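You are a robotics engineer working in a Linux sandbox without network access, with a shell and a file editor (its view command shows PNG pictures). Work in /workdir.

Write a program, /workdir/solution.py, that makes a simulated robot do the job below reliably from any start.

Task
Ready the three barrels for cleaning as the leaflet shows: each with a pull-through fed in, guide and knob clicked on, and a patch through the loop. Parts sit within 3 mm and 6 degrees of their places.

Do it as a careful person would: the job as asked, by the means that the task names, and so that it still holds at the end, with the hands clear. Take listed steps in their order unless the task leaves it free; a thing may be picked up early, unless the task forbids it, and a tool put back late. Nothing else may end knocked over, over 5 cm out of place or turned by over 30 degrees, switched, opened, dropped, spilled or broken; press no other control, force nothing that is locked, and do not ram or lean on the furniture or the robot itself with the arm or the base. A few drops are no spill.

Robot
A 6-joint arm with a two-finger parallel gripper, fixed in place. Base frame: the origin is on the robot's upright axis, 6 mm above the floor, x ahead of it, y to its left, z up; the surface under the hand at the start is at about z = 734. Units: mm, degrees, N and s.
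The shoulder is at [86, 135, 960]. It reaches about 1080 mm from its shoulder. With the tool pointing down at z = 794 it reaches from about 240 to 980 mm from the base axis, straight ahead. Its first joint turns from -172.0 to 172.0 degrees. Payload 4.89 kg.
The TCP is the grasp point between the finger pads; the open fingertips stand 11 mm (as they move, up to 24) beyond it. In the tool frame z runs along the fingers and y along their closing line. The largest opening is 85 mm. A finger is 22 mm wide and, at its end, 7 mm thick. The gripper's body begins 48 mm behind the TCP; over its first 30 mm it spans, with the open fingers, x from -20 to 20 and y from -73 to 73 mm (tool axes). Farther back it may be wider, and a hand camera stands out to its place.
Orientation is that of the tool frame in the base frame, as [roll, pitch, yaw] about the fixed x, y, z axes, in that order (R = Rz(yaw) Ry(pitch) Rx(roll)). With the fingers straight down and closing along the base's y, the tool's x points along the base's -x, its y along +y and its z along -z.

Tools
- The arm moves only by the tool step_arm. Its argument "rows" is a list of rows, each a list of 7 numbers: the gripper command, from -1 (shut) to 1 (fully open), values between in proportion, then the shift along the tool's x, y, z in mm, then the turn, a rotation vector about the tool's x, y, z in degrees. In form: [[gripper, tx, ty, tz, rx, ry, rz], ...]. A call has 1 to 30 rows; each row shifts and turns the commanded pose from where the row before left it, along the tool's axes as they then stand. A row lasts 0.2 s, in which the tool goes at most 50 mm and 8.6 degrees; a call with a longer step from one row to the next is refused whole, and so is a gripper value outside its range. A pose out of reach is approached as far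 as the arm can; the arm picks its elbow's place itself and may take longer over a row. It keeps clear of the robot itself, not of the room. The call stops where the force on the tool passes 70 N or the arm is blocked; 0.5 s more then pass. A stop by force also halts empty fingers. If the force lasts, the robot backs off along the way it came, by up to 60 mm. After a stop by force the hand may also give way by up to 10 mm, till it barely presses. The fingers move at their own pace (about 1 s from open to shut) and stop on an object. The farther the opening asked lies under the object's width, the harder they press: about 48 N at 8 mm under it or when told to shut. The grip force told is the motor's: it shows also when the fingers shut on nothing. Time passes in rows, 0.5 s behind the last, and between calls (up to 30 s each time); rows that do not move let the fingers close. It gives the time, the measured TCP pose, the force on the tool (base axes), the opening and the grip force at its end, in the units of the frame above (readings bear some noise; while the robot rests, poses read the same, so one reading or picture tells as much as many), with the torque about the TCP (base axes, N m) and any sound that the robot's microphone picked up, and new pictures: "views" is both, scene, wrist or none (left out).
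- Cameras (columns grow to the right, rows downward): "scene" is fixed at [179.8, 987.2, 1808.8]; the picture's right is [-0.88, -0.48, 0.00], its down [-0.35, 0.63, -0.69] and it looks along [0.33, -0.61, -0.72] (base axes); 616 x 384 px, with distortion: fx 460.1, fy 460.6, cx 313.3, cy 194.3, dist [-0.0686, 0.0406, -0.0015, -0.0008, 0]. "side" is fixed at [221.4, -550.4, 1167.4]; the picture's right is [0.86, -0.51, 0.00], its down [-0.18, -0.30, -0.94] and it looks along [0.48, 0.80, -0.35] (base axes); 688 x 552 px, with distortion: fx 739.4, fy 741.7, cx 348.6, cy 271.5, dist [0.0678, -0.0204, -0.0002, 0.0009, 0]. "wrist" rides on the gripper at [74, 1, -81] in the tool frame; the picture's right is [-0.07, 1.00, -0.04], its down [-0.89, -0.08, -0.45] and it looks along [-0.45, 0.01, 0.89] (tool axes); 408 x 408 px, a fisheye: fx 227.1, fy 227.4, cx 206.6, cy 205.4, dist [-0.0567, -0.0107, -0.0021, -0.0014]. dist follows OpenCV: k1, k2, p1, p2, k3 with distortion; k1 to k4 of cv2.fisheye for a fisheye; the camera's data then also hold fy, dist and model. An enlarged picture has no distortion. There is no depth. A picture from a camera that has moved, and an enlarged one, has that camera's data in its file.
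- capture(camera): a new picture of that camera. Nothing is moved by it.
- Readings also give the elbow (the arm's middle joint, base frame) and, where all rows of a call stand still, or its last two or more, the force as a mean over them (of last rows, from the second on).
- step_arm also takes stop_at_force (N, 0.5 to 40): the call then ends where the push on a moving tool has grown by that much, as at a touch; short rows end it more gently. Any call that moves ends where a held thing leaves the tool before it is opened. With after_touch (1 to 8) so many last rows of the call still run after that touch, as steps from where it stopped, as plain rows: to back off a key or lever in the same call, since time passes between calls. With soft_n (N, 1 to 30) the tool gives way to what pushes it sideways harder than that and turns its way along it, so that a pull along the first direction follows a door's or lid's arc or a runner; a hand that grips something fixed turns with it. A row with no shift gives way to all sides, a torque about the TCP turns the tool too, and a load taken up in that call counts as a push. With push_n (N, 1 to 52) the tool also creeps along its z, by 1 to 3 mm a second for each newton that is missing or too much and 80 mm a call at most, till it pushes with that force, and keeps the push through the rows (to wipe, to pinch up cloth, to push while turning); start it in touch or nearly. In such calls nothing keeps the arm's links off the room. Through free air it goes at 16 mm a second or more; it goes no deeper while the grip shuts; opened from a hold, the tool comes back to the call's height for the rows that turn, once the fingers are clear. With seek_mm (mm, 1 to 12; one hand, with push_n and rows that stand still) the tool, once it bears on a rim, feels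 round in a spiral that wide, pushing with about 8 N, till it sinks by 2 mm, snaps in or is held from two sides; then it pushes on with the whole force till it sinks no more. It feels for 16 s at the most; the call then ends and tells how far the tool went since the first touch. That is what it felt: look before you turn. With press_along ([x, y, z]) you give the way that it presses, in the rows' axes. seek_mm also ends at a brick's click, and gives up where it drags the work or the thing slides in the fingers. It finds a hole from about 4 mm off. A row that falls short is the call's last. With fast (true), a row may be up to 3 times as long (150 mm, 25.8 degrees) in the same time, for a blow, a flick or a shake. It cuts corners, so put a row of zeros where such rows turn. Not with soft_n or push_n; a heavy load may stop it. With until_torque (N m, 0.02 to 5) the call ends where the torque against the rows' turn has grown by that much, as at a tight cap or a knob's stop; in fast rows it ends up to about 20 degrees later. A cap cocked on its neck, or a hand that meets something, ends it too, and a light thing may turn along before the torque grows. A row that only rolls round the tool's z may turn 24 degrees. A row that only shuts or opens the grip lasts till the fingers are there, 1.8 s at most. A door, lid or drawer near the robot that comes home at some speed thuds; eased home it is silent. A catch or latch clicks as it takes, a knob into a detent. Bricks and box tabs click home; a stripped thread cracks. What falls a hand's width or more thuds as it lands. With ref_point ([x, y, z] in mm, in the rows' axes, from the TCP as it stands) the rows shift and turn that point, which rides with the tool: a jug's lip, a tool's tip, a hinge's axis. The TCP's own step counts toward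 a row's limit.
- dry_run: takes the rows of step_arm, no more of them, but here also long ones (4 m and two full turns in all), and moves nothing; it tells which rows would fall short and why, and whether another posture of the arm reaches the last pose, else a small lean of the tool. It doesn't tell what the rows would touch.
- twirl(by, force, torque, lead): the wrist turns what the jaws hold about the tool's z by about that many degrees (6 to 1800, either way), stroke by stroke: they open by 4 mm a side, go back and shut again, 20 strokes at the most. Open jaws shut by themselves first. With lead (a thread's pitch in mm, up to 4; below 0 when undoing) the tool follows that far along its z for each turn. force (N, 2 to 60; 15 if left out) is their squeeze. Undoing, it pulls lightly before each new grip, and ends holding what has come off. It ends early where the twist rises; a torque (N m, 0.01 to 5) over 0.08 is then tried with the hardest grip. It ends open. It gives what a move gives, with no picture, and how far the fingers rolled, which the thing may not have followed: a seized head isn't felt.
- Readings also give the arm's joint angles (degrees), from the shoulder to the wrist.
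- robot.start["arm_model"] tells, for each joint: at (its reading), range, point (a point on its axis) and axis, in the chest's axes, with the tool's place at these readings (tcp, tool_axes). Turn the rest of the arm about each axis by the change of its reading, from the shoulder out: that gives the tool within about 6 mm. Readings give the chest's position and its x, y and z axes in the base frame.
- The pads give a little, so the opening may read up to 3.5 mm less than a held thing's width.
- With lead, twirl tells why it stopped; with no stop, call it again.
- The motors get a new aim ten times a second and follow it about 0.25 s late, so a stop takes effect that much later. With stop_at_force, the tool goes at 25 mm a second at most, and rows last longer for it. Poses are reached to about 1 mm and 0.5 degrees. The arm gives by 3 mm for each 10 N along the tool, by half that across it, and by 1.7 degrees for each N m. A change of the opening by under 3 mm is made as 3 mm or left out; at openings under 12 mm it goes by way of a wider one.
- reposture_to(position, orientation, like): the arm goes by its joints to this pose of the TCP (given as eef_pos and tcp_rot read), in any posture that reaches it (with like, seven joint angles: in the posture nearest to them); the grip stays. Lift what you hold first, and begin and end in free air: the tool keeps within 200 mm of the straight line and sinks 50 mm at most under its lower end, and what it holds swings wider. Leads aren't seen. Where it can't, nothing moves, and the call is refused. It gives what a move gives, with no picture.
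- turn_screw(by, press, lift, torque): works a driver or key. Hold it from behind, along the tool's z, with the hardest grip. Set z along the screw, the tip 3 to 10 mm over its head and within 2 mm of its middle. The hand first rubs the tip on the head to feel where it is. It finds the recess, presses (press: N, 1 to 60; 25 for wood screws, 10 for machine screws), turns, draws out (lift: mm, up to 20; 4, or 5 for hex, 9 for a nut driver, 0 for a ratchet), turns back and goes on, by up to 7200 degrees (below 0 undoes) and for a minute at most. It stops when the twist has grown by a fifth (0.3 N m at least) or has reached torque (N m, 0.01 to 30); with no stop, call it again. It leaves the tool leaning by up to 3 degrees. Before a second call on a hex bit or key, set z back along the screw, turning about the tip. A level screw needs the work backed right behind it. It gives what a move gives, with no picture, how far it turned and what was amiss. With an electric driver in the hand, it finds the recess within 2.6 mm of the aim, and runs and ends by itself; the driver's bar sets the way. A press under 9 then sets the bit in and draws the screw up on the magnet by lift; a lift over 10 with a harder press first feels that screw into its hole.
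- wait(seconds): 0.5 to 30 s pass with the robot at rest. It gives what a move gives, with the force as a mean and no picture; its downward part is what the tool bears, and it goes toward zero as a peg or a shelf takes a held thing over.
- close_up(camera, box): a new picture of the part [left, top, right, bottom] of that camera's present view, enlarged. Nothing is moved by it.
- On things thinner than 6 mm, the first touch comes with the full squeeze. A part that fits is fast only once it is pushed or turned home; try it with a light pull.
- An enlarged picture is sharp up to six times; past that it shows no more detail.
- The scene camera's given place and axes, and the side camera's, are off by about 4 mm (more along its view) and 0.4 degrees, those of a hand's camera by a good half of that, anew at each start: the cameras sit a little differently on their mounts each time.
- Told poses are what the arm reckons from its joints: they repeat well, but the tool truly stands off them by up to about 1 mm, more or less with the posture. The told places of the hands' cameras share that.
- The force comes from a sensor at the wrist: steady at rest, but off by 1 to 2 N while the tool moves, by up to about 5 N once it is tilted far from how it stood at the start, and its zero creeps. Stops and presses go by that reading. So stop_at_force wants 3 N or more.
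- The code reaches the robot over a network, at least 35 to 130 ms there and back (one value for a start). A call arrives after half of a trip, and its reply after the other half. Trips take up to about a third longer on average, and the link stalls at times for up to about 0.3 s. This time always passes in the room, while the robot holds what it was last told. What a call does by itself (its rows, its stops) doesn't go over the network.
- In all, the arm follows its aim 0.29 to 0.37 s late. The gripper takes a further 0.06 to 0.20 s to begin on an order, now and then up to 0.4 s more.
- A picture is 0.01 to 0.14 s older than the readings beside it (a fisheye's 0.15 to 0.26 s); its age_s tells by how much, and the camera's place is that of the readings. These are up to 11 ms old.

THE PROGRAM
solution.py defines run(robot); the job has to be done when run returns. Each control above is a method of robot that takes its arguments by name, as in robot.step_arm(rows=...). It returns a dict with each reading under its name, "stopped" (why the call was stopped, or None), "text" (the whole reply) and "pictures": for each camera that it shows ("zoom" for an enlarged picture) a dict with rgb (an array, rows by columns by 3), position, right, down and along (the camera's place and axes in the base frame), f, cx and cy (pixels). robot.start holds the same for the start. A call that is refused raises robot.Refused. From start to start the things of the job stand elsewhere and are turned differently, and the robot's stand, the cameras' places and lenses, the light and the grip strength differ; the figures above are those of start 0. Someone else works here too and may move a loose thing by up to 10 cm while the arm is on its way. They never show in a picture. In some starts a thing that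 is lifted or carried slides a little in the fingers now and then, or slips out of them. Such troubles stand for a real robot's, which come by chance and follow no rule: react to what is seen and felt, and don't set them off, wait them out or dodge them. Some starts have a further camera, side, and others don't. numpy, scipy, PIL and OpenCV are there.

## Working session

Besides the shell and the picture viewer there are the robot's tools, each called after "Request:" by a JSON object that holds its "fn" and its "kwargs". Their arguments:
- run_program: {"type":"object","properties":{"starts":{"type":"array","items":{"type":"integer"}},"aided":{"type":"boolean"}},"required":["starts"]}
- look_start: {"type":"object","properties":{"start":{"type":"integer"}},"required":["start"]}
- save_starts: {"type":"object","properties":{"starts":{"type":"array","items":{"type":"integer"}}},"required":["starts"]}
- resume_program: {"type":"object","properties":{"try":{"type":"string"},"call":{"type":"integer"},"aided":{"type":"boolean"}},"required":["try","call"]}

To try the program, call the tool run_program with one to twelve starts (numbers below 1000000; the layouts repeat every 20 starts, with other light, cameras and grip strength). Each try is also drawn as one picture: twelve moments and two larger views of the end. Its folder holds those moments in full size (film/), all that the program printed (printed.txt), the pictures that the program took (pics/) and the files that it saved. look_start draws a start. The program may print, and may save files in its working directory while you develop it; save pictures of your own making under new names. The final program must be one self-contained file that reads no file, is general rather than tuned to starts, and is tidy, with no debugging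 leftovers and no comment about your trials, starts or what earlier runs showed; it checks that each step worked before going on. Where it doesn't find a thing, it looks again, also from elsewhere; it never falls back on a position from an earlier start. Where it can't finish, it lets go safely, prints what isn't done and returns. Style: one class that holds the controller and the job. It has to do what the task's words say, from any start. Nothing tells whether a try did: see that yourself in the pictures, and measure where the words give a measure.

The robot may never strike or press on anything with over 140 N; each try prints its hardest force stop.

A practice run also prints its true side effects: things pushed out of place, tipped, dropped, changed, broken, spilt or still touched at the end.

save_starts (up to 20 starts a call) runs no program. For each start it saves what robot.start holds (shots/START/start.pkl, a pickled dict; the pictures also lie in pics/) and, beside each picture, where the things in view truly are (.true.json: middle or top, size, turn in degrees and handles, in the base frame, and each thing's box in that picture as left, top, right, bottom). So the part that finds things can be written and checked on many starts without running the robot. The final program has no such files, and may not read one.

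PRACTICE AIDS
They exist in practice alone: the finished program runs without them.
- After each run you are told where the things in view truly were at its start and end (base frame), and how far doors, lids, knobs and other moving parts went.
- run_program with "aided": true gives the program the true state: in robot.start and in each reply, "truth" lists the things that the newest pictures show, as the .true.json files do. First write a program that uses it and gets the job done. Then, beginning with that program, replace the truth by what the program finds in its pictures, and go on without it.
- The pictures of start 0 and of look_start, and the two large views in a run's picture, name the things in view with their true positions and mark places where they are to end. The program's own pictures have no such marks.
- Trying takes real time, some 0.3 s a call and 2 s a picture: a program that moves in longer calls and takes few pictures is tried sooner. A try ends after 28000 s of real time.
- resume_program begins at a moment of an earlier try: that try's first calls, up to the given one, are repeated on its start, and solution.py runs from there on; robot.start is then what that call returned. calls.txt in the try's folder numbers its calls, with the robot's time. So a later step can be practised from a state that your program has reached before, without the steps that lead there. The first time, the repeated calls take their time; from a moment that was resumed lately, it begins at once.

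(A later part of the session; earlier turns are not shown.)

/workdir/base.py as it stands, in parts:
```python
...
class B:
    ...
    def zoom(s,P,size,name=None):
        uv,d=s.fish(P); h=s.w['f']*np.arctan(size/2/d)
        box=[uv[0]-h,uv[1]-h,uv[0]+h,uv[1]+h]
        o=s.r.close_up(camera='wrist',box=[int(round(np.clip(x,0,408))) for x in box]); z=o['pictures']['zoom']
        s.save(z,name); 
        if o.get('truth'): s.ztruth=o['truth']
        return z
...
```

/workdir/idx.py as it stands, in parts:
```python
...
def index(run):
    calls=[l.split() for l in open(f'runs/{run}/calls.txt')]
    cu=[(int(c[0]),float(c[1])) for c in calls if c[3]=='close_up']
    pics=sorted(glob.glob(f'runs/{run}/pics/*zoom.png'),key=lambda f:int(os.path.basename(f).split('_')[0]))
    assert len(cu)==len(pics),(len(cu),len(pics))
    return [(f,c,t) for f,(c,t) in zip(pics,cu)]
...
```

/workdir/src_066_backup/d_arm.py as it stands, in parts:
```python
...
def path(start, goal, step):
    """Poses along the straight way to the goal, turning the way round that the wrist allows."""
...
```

Request:
{"fn": "run_program", "kwargs": {"starts": [221,222,223,224,225,226]}}

```text
start 221: the program ran to its end; ended at 1121 s after 751 calls; force stops 0; side effects: none; picture: runs/068_start221/film.png
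truly, at the start (base frame, mm): cleaning stand middle [815.0, 237.0, 762.0], turned -90.0 degrees; pistol barrel middle [763.0, 555.0, 761.0], turned -98.0 degrees; pull-through middle [655.0, 202.0, 761.0], turned 2.0 degrees; rolled patch middle [643.0, 11.0, 771.0], turned -120.0 degrees; pistol barrel middle [812.0, 548.0, 761.0], turned -98.0 degrees; pull-through middle [684.0, 203.0, 761.0], turned 2.0 degrees; rolled patch middle [641.0, -27.0, 771.0], turned -168.0 degrees; pistol barrel middle [861.0, 541.0, 761.0], turned -98.0 degrees; pull-through middle [712.0, 204.0, 761.0], turned 2.0 degrees; rolled patch middle [643.0, -67.0, 771.0], turned 56.0 degrees; bore guide middle [734.0, -115.0, 756.0], turned 120.0 degrees; pull knob middle [622.0, 560.0, 757.0], turned 179.0 degrees; bore guide middle [781.0, -88.0, 756.0], turned 120.0 degrees; pull knob middle [621.0, 516.0, 757.0], turned 179.0 degrees; bore guide middle [829.0, -60.0, 756.0], turned 120.0 degrees; pull knob middle [620.0, 433.0, 757.0], turned 179.0 degrees
truly, at the end (base frame, mm): cleaning stand middle [815.0, 237.0, 762.0], turned -90.0 degrees; pistol barrel middle [865.0, 253.0, 777.0], turned -90.0 degrees; pull-through middle [865.0, 229.0, 780.0], turned 0.0 degrees; rolled patch middle [815.0, 98.0, 782.0], turned -119.0 degrees; pistol barrel middle [815.0, 254.0, 777.0], turned -90.0 degrees; pull-through middle [815.0, 230.0, 780.0], turned 0.0 degrees; rolled patch middle [865.0, 97.0, 782.0], turned -152.0 degrees; pistol barrel middle [766.0, 254.0, 777.0], turned -90.0 degrees; pull-through middle [766.0, 230.0, 780.0], turned 0.0 degrees; rolled patch middle [766.0, 98.0, 782.0], turned 54.0 degrees; bore guide middle [864.0, 157.0, 782.0], turned -137.0 degrees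; pull knob middle [766.0, 378.0, 780.0], turned 139.0 degrees; bore guide middle [815.0, 157.0, 782.0], turned -108.0 degrees; pull knob middle [816.0, 377.0, 780.0], turned 162.0 degrees; bore guide middle [766.0, 157.0, 782.0], turned -101.0 degrees; pull knob middle [866.0, 377.0, 780.0], turned 145.0 degrees

start 222: the program ran to its end; ended at 1264 s after 829 calls; force stops 0; side effects: none; picture: runs/068_start222/film.png
truly, at the start (base frame, mm): cleaning stand middle [841.0, 234.0, 756.0], turned -91.0 degrees; pistol barrel middle [811.0, 560.0, 755.0], turned -92.0 degrees; pull-through middle [663.0, 246.0, 756.0], turned -179.0 degrees; rolled patch middle [708.0, -11.0, 767.0], turned -132.0 degrees; pistol barrel middle [872.0, 544.0, 755.0], turned -88.0 degrees; pull-through middle [696.0, 247.0, 756.0], turned 1.0 degrees; rolled patch middle [709.0, -35.0, 767.0], turned 89.0 degrees; pistol barrel middle [923.0, 557.0, 755.0], turned -92.0 degrees; pull-through middle [729.0, 247.0, 756.0], turned 1.0 degrees; rolled patch middle [726.0, -96.0, 767.0], turned -158.0 degrees; bore guide middle [659.0, 584.0, 749.0], turned -168.0 degrees; pull knob middle [798.0, -38.0, 752.0], turned 18.0 degrees; bore guide middle [670.0, 529.0, 749.0], turned -168.0 degrees; pull knob middle [855.0, -29.0, 752.0], turned 100.0 degrees; bore guide middle [681.0, 474.0, 749.0], turned -168.0 degrees; pull knob middle [912.0, -21.0, 752.0], turned 100.0 degrees
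truly, at the end (base frame, mm): cleaning stand middle [841.0, 234.0, 756.0], turned -91.0 degrees; pistol barrel middle [897.0, 252.0, 773.0], turned -91.0 degrees; pull-through middle [896.0, 225.0, 777.0], turned 178.0 degrees; rolled patch middle [893.0, 76.0, 779.0], turned -134.0 degrees; pistol barrel middle [841.0, 253.0, 773.0], turned -91.0 degrees; pull-through middle [841.0, 226.0, 777.0], turned -1.0 degrees; rolled patch middle [837.0, 77.0, 779.0], turned 86.0 degrees; pistol barrel middle [785.0, 254.0, 773.0], turned -91.0 degrees; pull-through middle [785.0, 227.0, 777.0], turned -1.0 degrees; rolled patch middle [781.0, 78.0, 779.0], turned -156.0 degrees; bore guide middle [782.0, 145.0, 779.0], turned -97.0 degrees; pull knob middle [899.0, 391.0, 777.0], turned 99.0 degrees; bore guide middle [838.0, 144.0, 779.0], turned -29.0 degrees; pull knob middle [844.0, 392.0, 777.0], turned 117.0 degrees; bore guide middle [894.0, 143.0, 779.0], turned -177.0 degrees; pull knob middle [788.0, 393.0, 777.0], turned 111.0 degrees
Mishap: the pull-through has slid in the fingers.
Mishap: the pull-through does not go into the bore.

start 223: the program ran to its end; ended at 1129 s after 730 calls; force stops 0; side effects: none; picture: runs/068_start223/film.png
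truly, at the start (base frame, mm): cleaning stand middle [792.0, 230.0, 766.0], turned -79.0 degrees; pistol barrel middle [688.0, 510.0, 764.0], turned -76.0 degrees; pull-through middle [606.0, 156.0, 765.0], turned 2.0 degrees; rolled patch middle [697.0, -60.0, 775.0], turned 39.0 degrees; pistol barrel middle [735.0, 522.0, 764.0], turned -76.0 degrees; pull-through middle [635.0, 157.0, 765.0], turned 2.0 degrees; rolled patch middle [698.0, -84.0, 775.0], turned 176.0 degrees; pistol barrel middle [783.0, 533.0, 764.0], turned -76.0 degrees; pull-through middle [663.0, 158.0, 765.0], turned 2.0 degrees; rolled patch middle [695.0, -141.0, 775.0], turned -44.0 degrees; bore guide middle [813.0, -119.0, 761.0], turned 84.0 degrees; pull knob middle [611.0, 551.0, 762.0], turned -177.0 degrees; bore guide middle [866.0, -105.0, 760.0], turned -81.0 degrees; pull knob middle [614.0, 488.0, 762.0], turned -177.0 degrees; bore guide middle [920.0, -96.0, 760.0], turned -81.0 degrees; pull knob middle [617.0, 426.0, 762.0], turned -177.0 degrees
truly, at the end (base frame, mm): cleaning stand middle [792.0, 230.0, 766.0], turned -79.0 degrees; pistol barrel middle [837.0, 256.0, 780.0], turned -79.0 degrees; pull-through middle [842.0, 234.0, 784.0], turned 12.0 degrees; rolled patch middle [867.0, 105.0, 785.0], turned 41.0 degrees; pistol barrel middle [789.0, 247.0, 780.0], turned -79.0 degrees; pull-through middle [793.0, 224.0, 784.0], turned 12.0 degrees; rolled patch middle [819.0, 95.0, 785.0], turned 173.0 degrees; pistol barrel middle [742.0, 237.0, 780.0], turned -79.0 degrees; pull-through middle [746.0, 214.0, 784.0], turned 12.0 degrees; rolled patch middle [771.0, 87.0, 785.0], turned -50.0 degrees; bore guide middle [856.0, 163.0, 786.0], turned -161.0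 degrees; pull knob middle [717.0, 356.0, 783.0], turned 152.0 degrees; bore guide middle [807.0, 154.0, 786.0], turned -138.0 degrees; pull knob middle [766.0, 366.0, 783.0], turned 20.0 degrees; bore guide middle [760.0, 144.0, 786.0], turned -68.0 degrees; pull knob middle [813.0, 376.0, 783.0], turned 161.0 degrees

start 224: the program ran to its end; ended at 1102 s after 772 calls; force stops 0; side effects: none; picture: runs/068_start224/film.png
truly, at the start (base frame, mm): cleaning stand middle [860.0, 193.0, 761.0], turned -82.0 degrees; pistol barrel middle [827.0, 490.0, 760.0], turned -75.0 degrees; pull-through middle [683.0, 161.0, 761.0], turned 176.0 degrees; rolled patch middle [705.0, -62.0, 771.0], turned -66.0 degrees; pistol barrel middle [874.0, 502.0, 760.0], turned -75.0 degrees; pull-through middle [711.0, 159.0, 761.0], turned 176.0 degrees; rolled patch middle [662.0, -109.0, 771.0], turned 178.0 degrees; pistol barrel middle [921.0, 515.0, 760.0], turned -75.0 degrees; pull-through middle [740.0, 157.0, 761.0], turned -4.0 degrees; rolled patch middle [692.0, -125.0, 771.0], turned 16.0 degrees; bore guide middle [709.0, 615.0, 757.0], turned 8.0 degrees; pull knob middle [777.0, -114.0, 758.0], turned 124.0 degrees; bore guide middle [716.0, 562.0, 757.0], turned 6.0 degrees; pull knob middle [828.0, -81.0, 758.0], turned 124.0 degrees; bore guide middle [723.0, 509.0, 757.0], turned 8.0 degrees; pull knob middle [878.0, -48.0, 758.0], turned 124.0 degrees
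truly, at the end (base frame, mm): cleaning stand middle [860.0, 193.0, 761.0], turned -82.0 degrees; pistol barrel middle [906.0, 214.0, 776.0], turned -83.0 degrees; pull-through middle [909.0, 191.0, 780.0], turned -173.0 degrees; rolled patch middle [830.0, 51.0, 781.0], turned -67.0 degrees; pistol barrel middle [858.0, 209.0, 776.0], turned -82.0 degrees; pull-through middle [860.0, 186.0, 780.0], turned -173.0 degrees; rolled patch middle [926.0, 64.0, 781.0], turned 178.0 degrees; pistol barrel middle [810.0, 202.0, 776.0], turned -83.0 degrees; pull-through middle [813.0, 179.0, 780.0], turned 8.0 degrees; rolled patch middle [877.0, 57.0, 781.0], turned 17.0 degrees; bore guide middle [822.0, 109.0, 781.0], turned -170.0 degrees; pull knob middle [890.0, 335.0, 779.0], turned 33.0 degrees; bore guide middle [870.0, 115.0, 781.0], turned -16.0 degrees; pull knob middle [841.0, 329.0, 779.0], turned 54.0 degrees; bore guide middle [918.0, 121.0, 781.0], turned -130.0 degrees; pull knob middle [794.0, 322.0, 779.0], turned 168.0 degrees

start 225: the program ran to its end; ended at 1304 s after 862 calls; force stops 0; side effects: none; picture: runs/068_start225/film.png
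truly, at the start (base frame, mm): cleaning stand middle [843.0, 253.0, 774.0], turned -83.0 degrees; pistol barrel middle [801.0, 574.0, 773.0], turned -88.0 degrees; pull-through middle [657.0, 264.0, 774.0], turned -177.0 degrees; rolled patch middle [666.0, 67.0, 785.0], turned 42.0 degrees; pistol barrel middle [855.0, 576.0, 773.0], turned -88.0 degrees; pull-through middle [690.0, 265.0, 774.0], turned 3.0 degrees; rolled patch middle [648.0, 8.0, 785.0], turned 19.0 degrees; pistol barrel middle [910.0, 577.0, 773.0], turned -88.0 degrees; pull-through middle [721.0, 267.0, 774.0], turned 3.0 degrees; rolled patch middle [663.0, -34.0, 785.0], turned -168.0 degrees; bore guide middle [751.0, -86.0, 769.0], turned -76.0 degrees; pull knob middle [685.0, 611.0, 769.0], turned -1.0 degrees; bore guide middle [682.0, 499.0, 769.0], turned -159.0 degrees; pull knob middle [683.0, 555.0, 769.0], turned -1.0 degrees; bore guide middle [848.0, -43.0, 769.0], turned -56.0 degrees; pull knob middle [800.0, -64.0, 769.0], turned 115.0 degrees
truly, at the end (base frame, mm): cleaning stand middle [843.0, 253.0, 774.0], turned -83.0 degrees; pistol barrel middle [894.0, 278.0, 791.0], turned -84.0 degrees; pull-through middle [897.0, 251.0, 795.0], turned -174.0 degrees; rolled patch middle [807.0, 95.0, 796.0], turned 42.0 degrees; pistol barrel middle [840.0, 271.0, 791.0], turned -83.0 degrees; pull-through middle [844.0, 245.0, 795.0], turned 7.0 degrees; rolled patch middle [915.0, 108.0, 796.0], turned 20.0 degrees; pistol barrel middle [787.0, 264.0, 791.0], turned -83.0 degrees; pull-through middle [790.0, 238.0, 795.0], turned 7.0 degrees; rolled patch middle [860.0, 102.0, 796.0], turned -165.0 degrees; bore guide middle [906.0, 173.0, 796.0], turned -142.0 degrees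; pull knob middle [825.0, 406.0, 794.0], turned 160.0 degrees; bore guide middle [799.0, 159.0, 796.0], turned -8.0 degrees; pull knob middle [879.0, 412.0, 794.0], turned 27.0 degrees; bore guide middle [853.0, 166.0, 796.0], turned -142.0 degrees; pull knob middle [771.0, 399.0, 794.0], turned 25.0 degrees
Mishap: the pull-through does not go into the bore.
Mishap: the pull-through has slid in the fingers.

start 226: the program ran to its end; ended at 1238 s after 843 calls; force stops 0; side effects: none; picture: runs/068_start226/film.png
truly, at the start (base frame, mm): cleaning stand middle [841.0, 208.0, 757.0], turned -92.0 degrees; pistol barrel middle [739.0, 524.0, 756.0], turned -87.0 degrees; pull-through middle [654.0, 209.0, 756.0], turned 3.0 degrees; rolled patch middle [695.0, -40.0, 768.0], turned -76.0 degrees; pistol barrel middle [794.0, 527.0, 756.0], turned -87.0 degrees; pull-through middle [685.0, 211.0, 756.0], turned 3.0 degrees; rolled patch middle [712.0, -111.0, 768.0], turned 2.0 degrees; pistol barrel middle [849.0, 530.0, 756.0], turned -87.0 degrees; pull-through middle [717.0, 213.0, 756.0], turned 3.0 degrees; rolled patch middle [724.0, -159.0, 768.0], turned -23.0 degrees; bore guide middle [615.0, 558.0, 751.0], turned -175.0 degrees; pull knob middle [836.0, -28.0, 751.0], turned -79.0 degrees; bore guide middle [621.0, 509.0, 751.0], turned -173.0 degrees; pull knob middle [892.0, -16.0, 751.0], turned -79.0 degrees; bore guide middle [627.0, 459.0, 751.0], turned -172.0 degrees; pull knob middle [949.0, -4.0, 751.0], turned -79.0 degrees
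truly, at the end (base frame, mm): cleaning stand middle [841.0, 208.0, 757.0], turned -92.0 degrees; pistol barrel middle [896.0, 225.0, 774.0], turned -92.0 degrees; pull-through middle [896.0, 198.0, 778.0], turned -2.0 degrees; rolled patch middle [890.0, 53.0, 779.0], turned -75.0 degrees; pistol barrel middle [841.0, 227.0, 774.0], turned -92.0 degrees; pull-through middle [840.0, 200.0, 778.0], turned -2.0 degrees; rolled patch middle [836.0, 55.0, 779.0], turned 2.0 degrees; pistol barrel middle [787.0, 229.0, 774.0], turned -92.0 degrees; pull-through middle [786.0, 202.0, 778.0], turned -2.0 degrees; rolled patch middle [780.0, 56.0, 779.0], turned -24.0 degrees; bore guide middle [782.0, 123.0, 780.0], turned -18.0 degrees; pull knob middle [902.0, 361.0, 777.0], turned 158.0 degrees; bore guide middle [837.0, 121.0, 780.0], turned -114.0 degrees; pull knob middle [847.0, 363.0, 777.0], turned 168.0 degrees; bore guide middle [893.0, 119.0, 780.0], turned -151.0 degrees; pull knob middle [792.0, 365.0, 777.0], turned 161.0 degrees
Mishap: stopped in row 4: the held thing left the tool; the commanded pose is now the measured one.
Mishap: the pull-through has slid in the fingers.
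```

Request:
{"fn": "run_program", "kwargs": {"starts": [227,228,229,230,231,238]}}

```text
start 227: the program ran to its end; ended at 1102 s after 703 calls; force stops 0; side effects: none; picture: runs/069_start227/film.png
truly, at the start (base frame, mm): cleaning stand middle [792.0, 200.0, 767.0], turned -98.0 degrees; pistol barrel middle [693.0, 515.0, 766.0], turned -101.0 degrees; pull-through middle [570.0, 216.0, 766.0], turned 173.0 degrees; rolled patch middle [569.0, -44.0, 777.0], turned 18.0 degrees; pistol barrel middle [743.0, 505.0, 766.0], turned -101.0 degrees; pull-through middle [599.0, 212.0, 766.0], turned 173.0 degrees; rolled patch middle [551.0, -58.0, 777.0], turned -71.0 degrees; pistol barrel middle [793.0, 495.0, 766.0], turned -101.0 degrees; pull-through middle [629.0, 208.0, 766.0], turned -7.0 degrees; rolled patch middle [549.0, -99.0, 777.0], turned 18.0 degrees; bore guide middle [734.0, -81.0, 761.0], turned -87.0 degrees; pull knob middle [610.0, 576.0, 762.0], turned 180.0 degrees; bore guide middle [788.0, -77.0, 761.0], turned -87.0 degrees; pull knob middle [611.0, 519.0, 763.0], turned 75.0 degrees; bore guide middle [842.0, -74.0, 761.0], turned -87.0 degrees; pull knob middle [612.0, 462.0, 762.0], turned 180.0 degrees
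truly, at the end (base frame, mm): cleaning stand middle [792.0, 200.0, 767.0], turned -98.0 degrees; pistol barrel middle [844.0, 210.0, 782.0], turned -98.0 degrees; pull-through middle [841.0, 185.0, 786.0], turned 171.0 degrees; rolled patch middle [720.0, 65.0, 788.0], turned 20.0 degrees; pistol barrel middle [794.0, 217.0, 782.0], turned -98.0 degrees; pull-through middle [791.0, 192.0, 786.0], turned 171.0 degrees; rolled patch middle [822.0, 50.0, 788.0], turned -71.0 degrees; pistol barrel middle [743.0, 225.0, 782.0], turned -98.0 degrees; pull-through middle [740.0, 201.0, 786.0], turned -8.0 degrees; rolled patch middle [772.0, 58.0, 788.0], turned 18.0 degrees; bore guide middle [830.0, 111.0, 788.0], turned -153.0 degrees; pull knob middle [763.0, 351.0, 785.0], turned 158.0 degrees; bore guide middle [780.0, 119.0, 788.0], turned -63.0 degrees; pull knob middle [813.0, 343.0, 785.0], turned 149.0 degrees; bore guide middle [729.0, 126.0, 788.0], turned 172.0 degrees; pull knob middle [863.0, 336.0, 785.0], turned 160.0 degrees

start 228: the program ran to its end; ended at 1223 s after 860 calls; force stops 0; side effects: none; picture: runs/069_start228/film.png
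truly, at the start (base frame, mm): cleaning stand middle [837.0, 244.0, 769.0], turned -86.0 degrees; pistol barrel middle [794.0, 541.0, 767.0], turned -93.0 degrees; pull-through middle [645.0, 253.0, 768.0], turned -174.0 degrees; rolled patch middle [792.0, -31.0, 778.0], turned 31.0 degrees; pistol barrel middle [844.0, 538.0, 767.0], turned -93.0 degrees; pull-through middle [675.0, 256.0, 768.0], turned 6.0 degrees; rolled patch middle [739.0, -58.0, 778.0], turned 137.0 degrees; pistol barrel middle [894.0, 535.0, 767.0], turned -93.0 degrees; pull-through middle [704.0, 259.0, 768.0], turned 6.0 degrees; rolled patch middle [746.0, -88.0, 778.0], turned 83.0 degrees; bore guide middle [859.0, 4.0, 763.0], turned -96.0 degrees; pull knob middle [641.0, 576.0, 764.0], turned -167.0 degrees; bore guide middle [916.0, 23.0, 763.0], turned -95.0 degrees; pull knob middle [653.0, 519.0, 764.0], turned -162.0 degrees; bore guide middle [968.0, -7.0, 763.0], turned 24.0 degrees; pull knob middle [669.0, 450.0, 764.0], turned -167.0 degrees
truly, at the end (base frame, mm): cleaning stand middle [837.0, 244.0, 769.0], turned -86.0 degrees; pistol barrel middle [886.0, 264.0, 784.0], turned -86.0 degrees; pull-through middle [888.0, 240.0, 787.0], turned -177.0 degrees; rolled patch middle [897.0, 109.0, 789.0], turned 161.0 degrees; pistol barrel middle [836.0, 261.0, 784.0], turned -86.0 degrees; pull-through middle [838.0, 236.0, 787.0], turned 5.0 degrees; rolled patch middle [847.0, 105.0, 789.0], turned 135.0 degrees; pistol barrel middle [786.0, 258.0, 784.0], turned -86.0 degrees; pull-through middle [787.0, 233.0, 787.0], turned 5.0 degrees; rolled patch middle [797.0, 102.0, 789.0], turned 81.0 degrees; bore guide middle [893.0, 167.0, 789.0], turned -143.0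 degrees; pull knob middle [777.0, 381.0, 787.0], turned 158.0 degrees; bore guide middle [842.0, 164.0, 789.0], turned -157.0 degrees; pull knob middle [827.0, 385.0, 787.0], turned 86.0 degrees; bore guide middle [793.0, 161.0, 789.0], turned 2.0 degrees; pull knob middle [877.0, 388.0, 787.0], turned 39.0 degrees
Mishap: the pull-through does not go into the bore.

start 229: the program ran to its end; ended at 1156 s after 780 calls; force stops 0; side effects: none; picture: runs/069_start229/film.png
truly, at the start (base frame, mm): cleaning stand middle [847.0, 223.0, 769.0], turned -84.0 degrees; pistol barrel middle [771.0, 581.0, 768.0], turned -80.0 degrees; pull-through middle [670.0, 235.0, 768.0], turned -180.0 degrees; rolled patch middle [736.0, 40.0, 778.0], turned 114.0 degrees; pistol barrel middle [820.0, 590.0, 768.0], turned -80.0 degrees; pull-through middle [699.0, 235.0, 768.0], turned 0.0 degrees; rolled patch middle [726.0, 16.0, 778.0], turned -121.0 degrees; pistol barrel middle [869.0, 598.0, 768.0], turned -80.0 degrees; pull-through middle [728.0, 235.0, 768.0], turned 0.0 degrees; rolled patch middle [709.0, -18.0, 778.0], turned 80.0 degrees; bore guide middle [816.0, -22.0, 763.0], turned -86.0 degrees; pull knob middle [687.0, 564.0, 765.0], turned -2.0 degrees; bore guide middle [871.0, -7.0, 763.0], turned -82.0 degrees; pull knob middle [684.0, 503.0, 765.0], turned -2.0 degrees; bore guide middle [926.0, 1.0, 763.0], turned -82.0 degrees; pull knob middle [682.0, 443.0, 765.0], turned -2.0 degrees
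truly, at the end (base frame, mm): cleaning stand middle [847.0, 223.0, 769.0], turned -84.0 degrees; pistol barrel middle [895.0, 244.0, 784.0], turned -84.0 degrees; pull-through middle [898.0, 221.0, 787.0], turned -175.0 degrees; rolled patch middle [812.0, 80.0, 789.0], turned 115.0 degrees; pistol barrel middle [846.0, 240.0, 784.0], turned -84.0 degrees; pull-through middle [849.0, 215.0, 787.0], turned 7.0 degrees; rolled patch middle [862.0, 86.0, 789.0], turned -125.0 degrees; pistol barrel middle [796.0, 234.0, 784.0], turned -84.0 degrees; pull-through middle [799.0, 210.0, 787.0], turned 7.0 degrees; rolled patch middle [911.0, 91.0, 789.0], turned 80.0 degrees; bore guide middle [905.0, 149.0, 789.0], turned -135.0 degrees; pull knob middle [783.0, 356.0, 787.0], turned 174.0 degrees; bore guide middle [856.0, 144.0, 789.0], turned -129.0 degrees; pull knob middle [833.0, 362.0, 787.0], turned 120.0 degrees; bore guide middle [806.0, 138.0, 789.0], turned -159.0 degrees; pull knob middle [882.0, 367.0, 787.0], turned 29.0 degrees

start 230: the program ran to its end; ended at 1287 s after 880 calls; force stops 0; side effects: none; picture: runs/069_start230/film.png
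truly, at the start (base frame, mm): cleaning stand middle [834.0, 283.0, 766.0], turned -78.0 degrees; pistol barrel middle [732.0, 544.0, 765.0], turned -71.0 degrees; pull-through middle [661.0, 242.0, 765.0], turned -163.0 degrees; rolled patch middle [701.0, -14.0, 775.0], turned 15.0 degrees; pistol barrel middle [778.0, 560.0, 765.0], turned -71.0 degrees; pull-through middle [689.0, 250.0, 765.0], turned 17.0 degrees; rolled patch middle [721.0, -51.0, 775.0], turned 141.0 degrees; pistol barrel middle [823.0, 576.0, 765.0], turned -71.0 degrees; pull-through middle [716.0, 258.0, 765.0], turned 17.0 degrees; rolled patch middle [722.0, -84.0, 775.0], turned 119.0 degrees; bore guide middle [874.0, 22.0, 762.0], turned -97.0 degrees; pull knob middle [650.0, 651.0, 762.0], turned -19.0 degrees; bore guide middle [927.0, 16.0, 762.0], turned -97.0 degrees; pull knob middle [631.0, 594.0, 762.0], turned -19.0 degrees; bore guide middle [980.0, 10.0, 762.0], turned -97.0 degrees; pull knob middle [612.0, 537.0, 762.0], turned -19.0 degrees
truly, at the end (base frame, mm): cleaning stand middle [834.0, 283.0, 766.0], turned -78.0 degrees; pistol barrel middle [878.0, 309.0, 781.0], turned -78.0 degrees; pull-through middle [883.0, 286.0, 784.0], turned 13.0 degrees; rolled patch middle [911.0, 161.0, 786.0], turned 16.0 degrees; pistol barrel middle [830.0, 299.0, 781.0], turned -77.0 degrees; pull-through middle [835.0, 275.0, 784.0], turned 13.0 degrees; rolled patch middle [863.0, 150.0, 786.0], turned 139.0 degrees; pistol barrel middle [783.0, 289.0, 781.0], turned -78.0 degrees; pull-through middle [789.0, 265.0, 784.0], turned 13.0 degrees; rolled patch middle [816.0, 141.0, 786.0], turned 114.0 degrees; bore guide middle [898.0, 217.0, 786.0], turned -91.0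 degrees; pull knob middle [757.0, 406.0, 784.0], turned 159.0 degrees; bore guide middle [851.0, 207.0, 786.0], turned 12.0 degrees; pull knob middle [804.0, 416.0, 784.0], turned 147.0 degrees; bore guide middle [803.0, 197.0, 786.0], turned 12.0 degrees; pull knob middle [852.0, 427.0, 784.0], turned 156.0 degrees
Mishap: the pull-through does not go into the bore.
Mishap: the pull-through has slid in the fingers.

start 231: the program ran to its end; ended at 1200 s after 816 calls; force stops 0; side effects: none; picture: runs/069_start231/film.png
truly, at the start (base frame, mm): cleaning stand middle [806.0, 86.0, 759.0], turned -87.0 degrees; pistol barrel middle [780.0, 438.0, 758.0], turned -95.0 degrees; pull-through middle [612.0, 111.0, 759.0], turned -5.0 degrees; rolled patch middle [642.0, -135.0, 769.0], turned 179.0 degrees; pistol barrel middle [831.0, 446.0, 758.0], turned -94.0 degrees; pull-through middle [639.0, 108.0, 759.0], turned 175.0 degrees; rolled patch middle [686.0, -185.0, 769.0], turned -37.0 degrees; pistol barrel middle [879.0, 443.0, 758.0], turned -94.0 degrees; pull-through middle [667.0, 106.0, 759.0], turned -5.0 degrees; rolled patch middle [704.0, -215.0, 769.0], turned -151.0 degrees; bore guide middle [753.0, -171.0, 755.0], turned -118.0 degrees; pull knob middle [655.0, 503.0, 755.0], turned 175.0 degrees; bore guide middle [803.0, -162.0, 755.0], turned -80.0 degrees; pull knob middle [651.0, 453.0, 755.0], turned 173.0 degrees; bore guide middle [852.0, -153.0, 755.0], turned -170.0 degrees; pull knob middle [642.0, 388.0, 755.0], turned 173.0 degrees
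truly, at the end (base frame, mm): cleaning stand middle [806.0, 86.0, 759.0], turned -87.0 degrees; pistol barrel middle [853.0, 105.0, 774.0], turned -87.0 degrees; pull-through middle [855.0, 81.0, 778.0], turned 4.0 degrees; rolled patch middle [861.0, -46.0, 779.0], turned -178.0 degrees; pistol barrel middle [804.0, 101.0, 774.0], turned -87.0 degrees; pull-through middle [806.0, 78.0, 778.0], turned -178.0 degrees; rolled patch middle [813.0, -49.0, 779.0], turned -36.0 degrees; pistol barrel middle [756.0, 99.0, 774.0], turned -87.0 degrees; pull-through middle [758.0, 76.0, 778.0], turned 3.0 degrees; rolled patch middle [765.0, -52.0, 779.0], turned -149.0 degrees; bore guide middle [858.0, 11.0, 779.0], turned -164.0 degrees; pull knob middle [751.0, 220.0, 777.0], turned 86.0 degrees; bore guide middle [810.0, 8.0, 779.0], turned 0.0 degrees; pull knob middle [798.0, 222.0, 777.0], turned 157.0 degrees; bore guide middle [762.0, 6.0, 779.0], turned -1.0 degrees; pull knob middle [847.0, 224.0, 777.0], turned 175.0 degrees

start 238: the program ran to its end; ended at 1254 s after 806 calls; force stops 0; side effects: none; picture: runs/069_start238/film.png
truly, at the start (base frame, mm): cleaning stand middle [784.0, 48.0, 764.0], turned -98.0 degrees; pistol barrel middle [750.0, 395.0, 763.0], turned -88.0 degrees; pull-through middle [604.0, 51.0, 764.0], turned -10.0 degrees; rolled patch middle [567.0, -161.0, 774.0], turned -125.0 degrees; pistol barrel middle [798.0, 397.0, 763.0], turned -88.0 degrees; pull-through middle [631.0, 47.0, 764.0], turned 170.0 degrees; rolled patch middle [586.0, -215.0, 774.0], turned -137.0 degrees; pistol barrel middle [846.0, 399.0, 763.0], turned -88.0 degrees; pull-through middle [658.0, 42.0, 764.0],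 turned 170.0 degrees; rolled patch middle [564.0, -236.0, 774.0], turned 104.0 degrees; bore guide middle [677.0, 429.0, 759.0], turned 168.0 degrees; pull knob middle [767.0, -229.0, 761.0], turned -96.0 degrees; bore guide middle [666.0, 376.0, 759.0], turned 168.0 degrees; pull knob middle [824.0, -229.0, 761.0], turned -96.0 degrees; bore guide middle [654.0, 323.0, 759.0], turned 168.0 degrees; pull knob middle [881.0, -230.0, 761.0], turned -96.0 degrees
truly, at the end (base frame, mm): cleaning stand middle [784.0, 48.0, 764.0], turned -98.0 degrees; pistol barrel middle [834.0, 56.0, 779.0], turned -99.0 degrees; pull-through middle [831.0, 33.0, 782.0], turned -8.0 degrees; rolled patch middle [813.0, -93.0, 784.0], turned -123.0 degrees; pistol barrel middle [786.0, 64.0, 779.0], turned -99.0 degrees; pull-through middle [783.0, 41.0, 782.0], turned 171.0 degrees; rolled patch middle [718.0, -79.0, 784.0], turned -135.0 degrees; pistol barrel middle [739.0, 70.0, 779.0], turned -98.0 degrees; pull-through middle [736.0, 47.0, 782.0], turned 171.0 degrees; rolled patch middle [766.0, -86.0, 784.0], turned 105.0 degrees; bore guide middle [726.0, -22.0, 784.0], turned -173.0 degrees; pull knob middle [852.0, 175.0, 782.0], turned 30.0 degrees; bore guide middle [773.0, -29.0, 784.0], turned -42.0 degrees; pull knob middle [805.0, 183.0, 782.0], turned 103.0 degrees; bore guide middle [820.0, -36.0, 784.0], turned -161.0 degrees; pull knob middle [757.0, 189.0, 782.0], turned 92.0 degrees
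```

```bash
cd /workdir && cat > end_069.txt <<'E'
220 753 162 758 -103 806 167 774 801 143 777 721 20 779 757 179 774 751 154 777 671 31 779 706 190 774 700 166 777 771 9 779 785 69 779 734 316 777 735 81 779 784 304 777 683 92 779 834 293 777
221 815 237 762 -90 865 253 777 865 229 780 815 98 782 815 254 777 815 230 780 865 97 782 766 254 777 766 230 780 766 98 782 864 157 782 766 378 780 815 157 782 816 377 780 766 157 782 866 377 780
222 841 234 756 -91 897 252 773 896 225 777 893 76 779 841 253 773 841 226 777 837 77 779 785 254 773 785 227 777 781 78 779 782 145 779 899 391 777 838 144 779 844 392 777 894 143 779 788 393 777
223 792 230 766 -79 837 256 780 842 234 784 867 105 785 789 247 780 793 224 784 819 95 785 742 237 780 746 214 784 771 87 785 856 163 786 717 356 783 807 154 786 766 366 783 760 144 786 813 376 783
224 860 193 761 -82 906 214 776 909 191 780 830 51 781 858 209 776 860 186 780 926 64 781 810 202 776 813 179 780 877 57 781 822 109 781 890 335 779 870 115 781 841 329 779 918 121 781 794 322 779
225 843 253 774 -83 894 278 791 897 251 795 807 95 796 840 271 791 844 245 795 915 108 796 787 264 791 790 238 795 860 102 796 906 173 796 825 406 794 799 159 796 879 412 794 853 166 796 771 399 794
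226 841 208 757 -92 896 225 774 896 198 778 890 53 779 841 227 774 840 200 778 836 55 779 787 229 774 786 202 778 780 56 779 782 123 780 902 361 777 837 121 780 847 363 777 893 119 780 792 365 777
227 792 200 767 -98 844 210 782 841 185 786 720 65 788 794 217 782 791 192 786 822 50 788 743 225 782 740 201 786 772 58 788 830 111 788 763 351 785 780 119 788 813 343 785 729 126 788 863 336 785
228 837 244 769 -86 886 264 784 888 240 787 897 109 789 836 261 784 838 236 787 847 105 789 786 258 784 787 233 787 797 102 789 893 167 789 777 381 787 842 164 789 827 385 787 793 161 789 877 388 787
229 847 223 769 -84 895 244 784 898 221 787 812 80 789 846 240 784 849 215 787 862 86 789 796 234 784 799 210 787 911 91 789 905 149 789 783 356 787 856 144 789 833 362 787 806 138 789 882 367 787
230 834 283 766 -78 878 309 781 883 286 784 911 161 786 830 299 781 835 275 784 863 150 786 783 289 781 789 265 784 816 141 786 898 217 786 757 406 784 851 207 786 804 416 784 803 197 786 852 427 784
231 806 86 759 -87 853 105 774 855 81 778 861 -46 779 804 101 774 806 78 778 813 -49 779 756 99 774 758 76 778 765 -52 779 858 11 779 751 220 777 810 8 779 798 222 777 762 6 779 847 224 777
238 784 48 764 -98 834 56 779 831 33 782 813 -93 784 786 64 779 783 41 782 718 -79 784 739 70 779 736 47 782 766 -86 784 726 -22 784 852 175 782 773 -29 784 805 183 782 820 -36 784 757 189 782
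E
python chk2.py < end_069.txt
cat > rev.py <<'E'
"""python rev.py K out cols size runs... : the K-th last zoom picture of each run"""
import sys,glob,os,cv2,numpy as np
k,out,cols,size=int(sys.argv[1]),sys.argv[2],int(sys.argv[3]),int(sys.argv[4]); T=[]
for r in sys.argv[5:]:
    f=sorted(glob.glob(r+'/pics/*zoom.png'),key=lambda f:int(os.path.basename(f).split('_')[0]))[-k]
    im=cv2.resize(cv2.imread(f),(size,size),interpolation=cv2.INTER_CUBIC)
    for col,th in (((0,0,0),3),((0,255,255),1)): cv2.putText(im,r.split('start')[1],(3,16),0,0.55,col,th)
    T.append(im)
while len(T)%cols: T.append(0*T[0])
cv2.imwrite(out,np.vstack([np.hstack(T[i:i+cols]) for i in range(0,len(T),cols)]))
E
python rev.py 3 v/a.png 5 400 runs/06[789]_*; python rev.py 1 v/b.png 5 400 runs/06[789]_*
```

```text
220 0.973 True b 0.9 g 1.6 r 2.2 k 2.1 p 0.6 knobs [-0.2 -0.7 -1.8] [ 0.6 -0.7 -1.8] [ 0.5 -1.  -1.8]
221 0.933 True b 1.1 g 0.7 r 2.1 k 2.3 p 1.2 knobs [-0.9 -0.1 -2. ] [-0.1  0.5 -2. ] [-0.2  1.2 -2. ]
222 1.054 True b 1.3 g 1.4 r 1.9 k 2.1 p 0.8 knobs [-0.2 -1.3 -1.6] [ 0.  -0.6 -1.6] [ 0.3 -0.8 -1.6]
223 0.919 True b 1.9 g 1.8 r 2.7 k 3.0 p 1.5 knobs [-0.5 -0.3 -2.7] [-0.7  1.2 -2.7] [-1.3  0.6 -2.7]
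224 0.913 True b 0.8 g 0.7 r 1.2 k 1.9 p 1.1 knobs [ 0.  -0.  -1.5] [-0.4 -1.1 -1.5] [ 0.4 -0.3 -1.5]
225 1.025 True b 1.5 g 1.9 r 1.3 k 2.0 p 1.5 knobs [-0.3 -0.  -1.9] [ 0.   0.1 -1.9] [ 0.4 -0.2 -1.9]
226 1.034 True b 1.5 g 2.5 r 1.5 k 2.2 p 1.7 knobs [-0.2  0.4 -2.1] [-0.1  0.  -2.1] [ 0.  -0.3 -2.1]
227 0.965 True b 1.8 g 1.4 r 2.2 k 2.7 p 1.3 knobs [-0.5  0.3 -2.6] [ 0.2 -0.1 -2.6] [-0.2 -0.7 -2.6]
228 0.942 True b 1.5 g 1.5 r 2.3 k 2.2 p 2.0 knobs [ 0.4 -0.5 -2.1] [-0.1 -0.1 -2.1] [ 0.4  0.1 -2.1]
229 0.930 True b 1.4 g 0.9 r 2.3 k 2.1 p 1.3 knobs [ 0.5 -0.3 -1.9] [-0.2  0.8 -1.9] [ 0.   0.9 -1.9]
230 0.913 True b 1.2 g 1.6 r 1.8 k 1.8 p 1.7 knobs [ 0.2 -0.5 -1.5] [ 0.6 -0.7 -1.5] [ 0.1  0.2 -1.5]
231 0.910 True b 1.3 g 1.1 r 0.8 k 1.7 p 1.4 knobs [-0.2  0.2 -1.5] [ 0.2 -0.9 -1.5] [ 0.8  0.  -1.5]
238 0.907 True b 0.7 g 1.1 r 1.7 k 2.0 p 1.6 knobs [ 0.6  1.  -1.4] [-0.6  1.3 -1.4] [ 0.4  0.9 -1.4]
b mean [-0.64 -0.15 -0.25] sd [0.59 0.56 0.37] max xy 1.6
g mean [-0.86 -0.14  0.33] sd [0.57 0.57 0.27] max xy 2.4
r mean [-0.26  0.04 -1.44] sd [0.57 0.6  0.51] max xy 2.1
k mean [ 0.   -0.04 -1.9 ] sd [0.44 0.67 0.4 ] max xy 1.4
p mean [-0.59  0.17 -0.01] sd [0.65 0.58 0.34] max xy 2.0
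```

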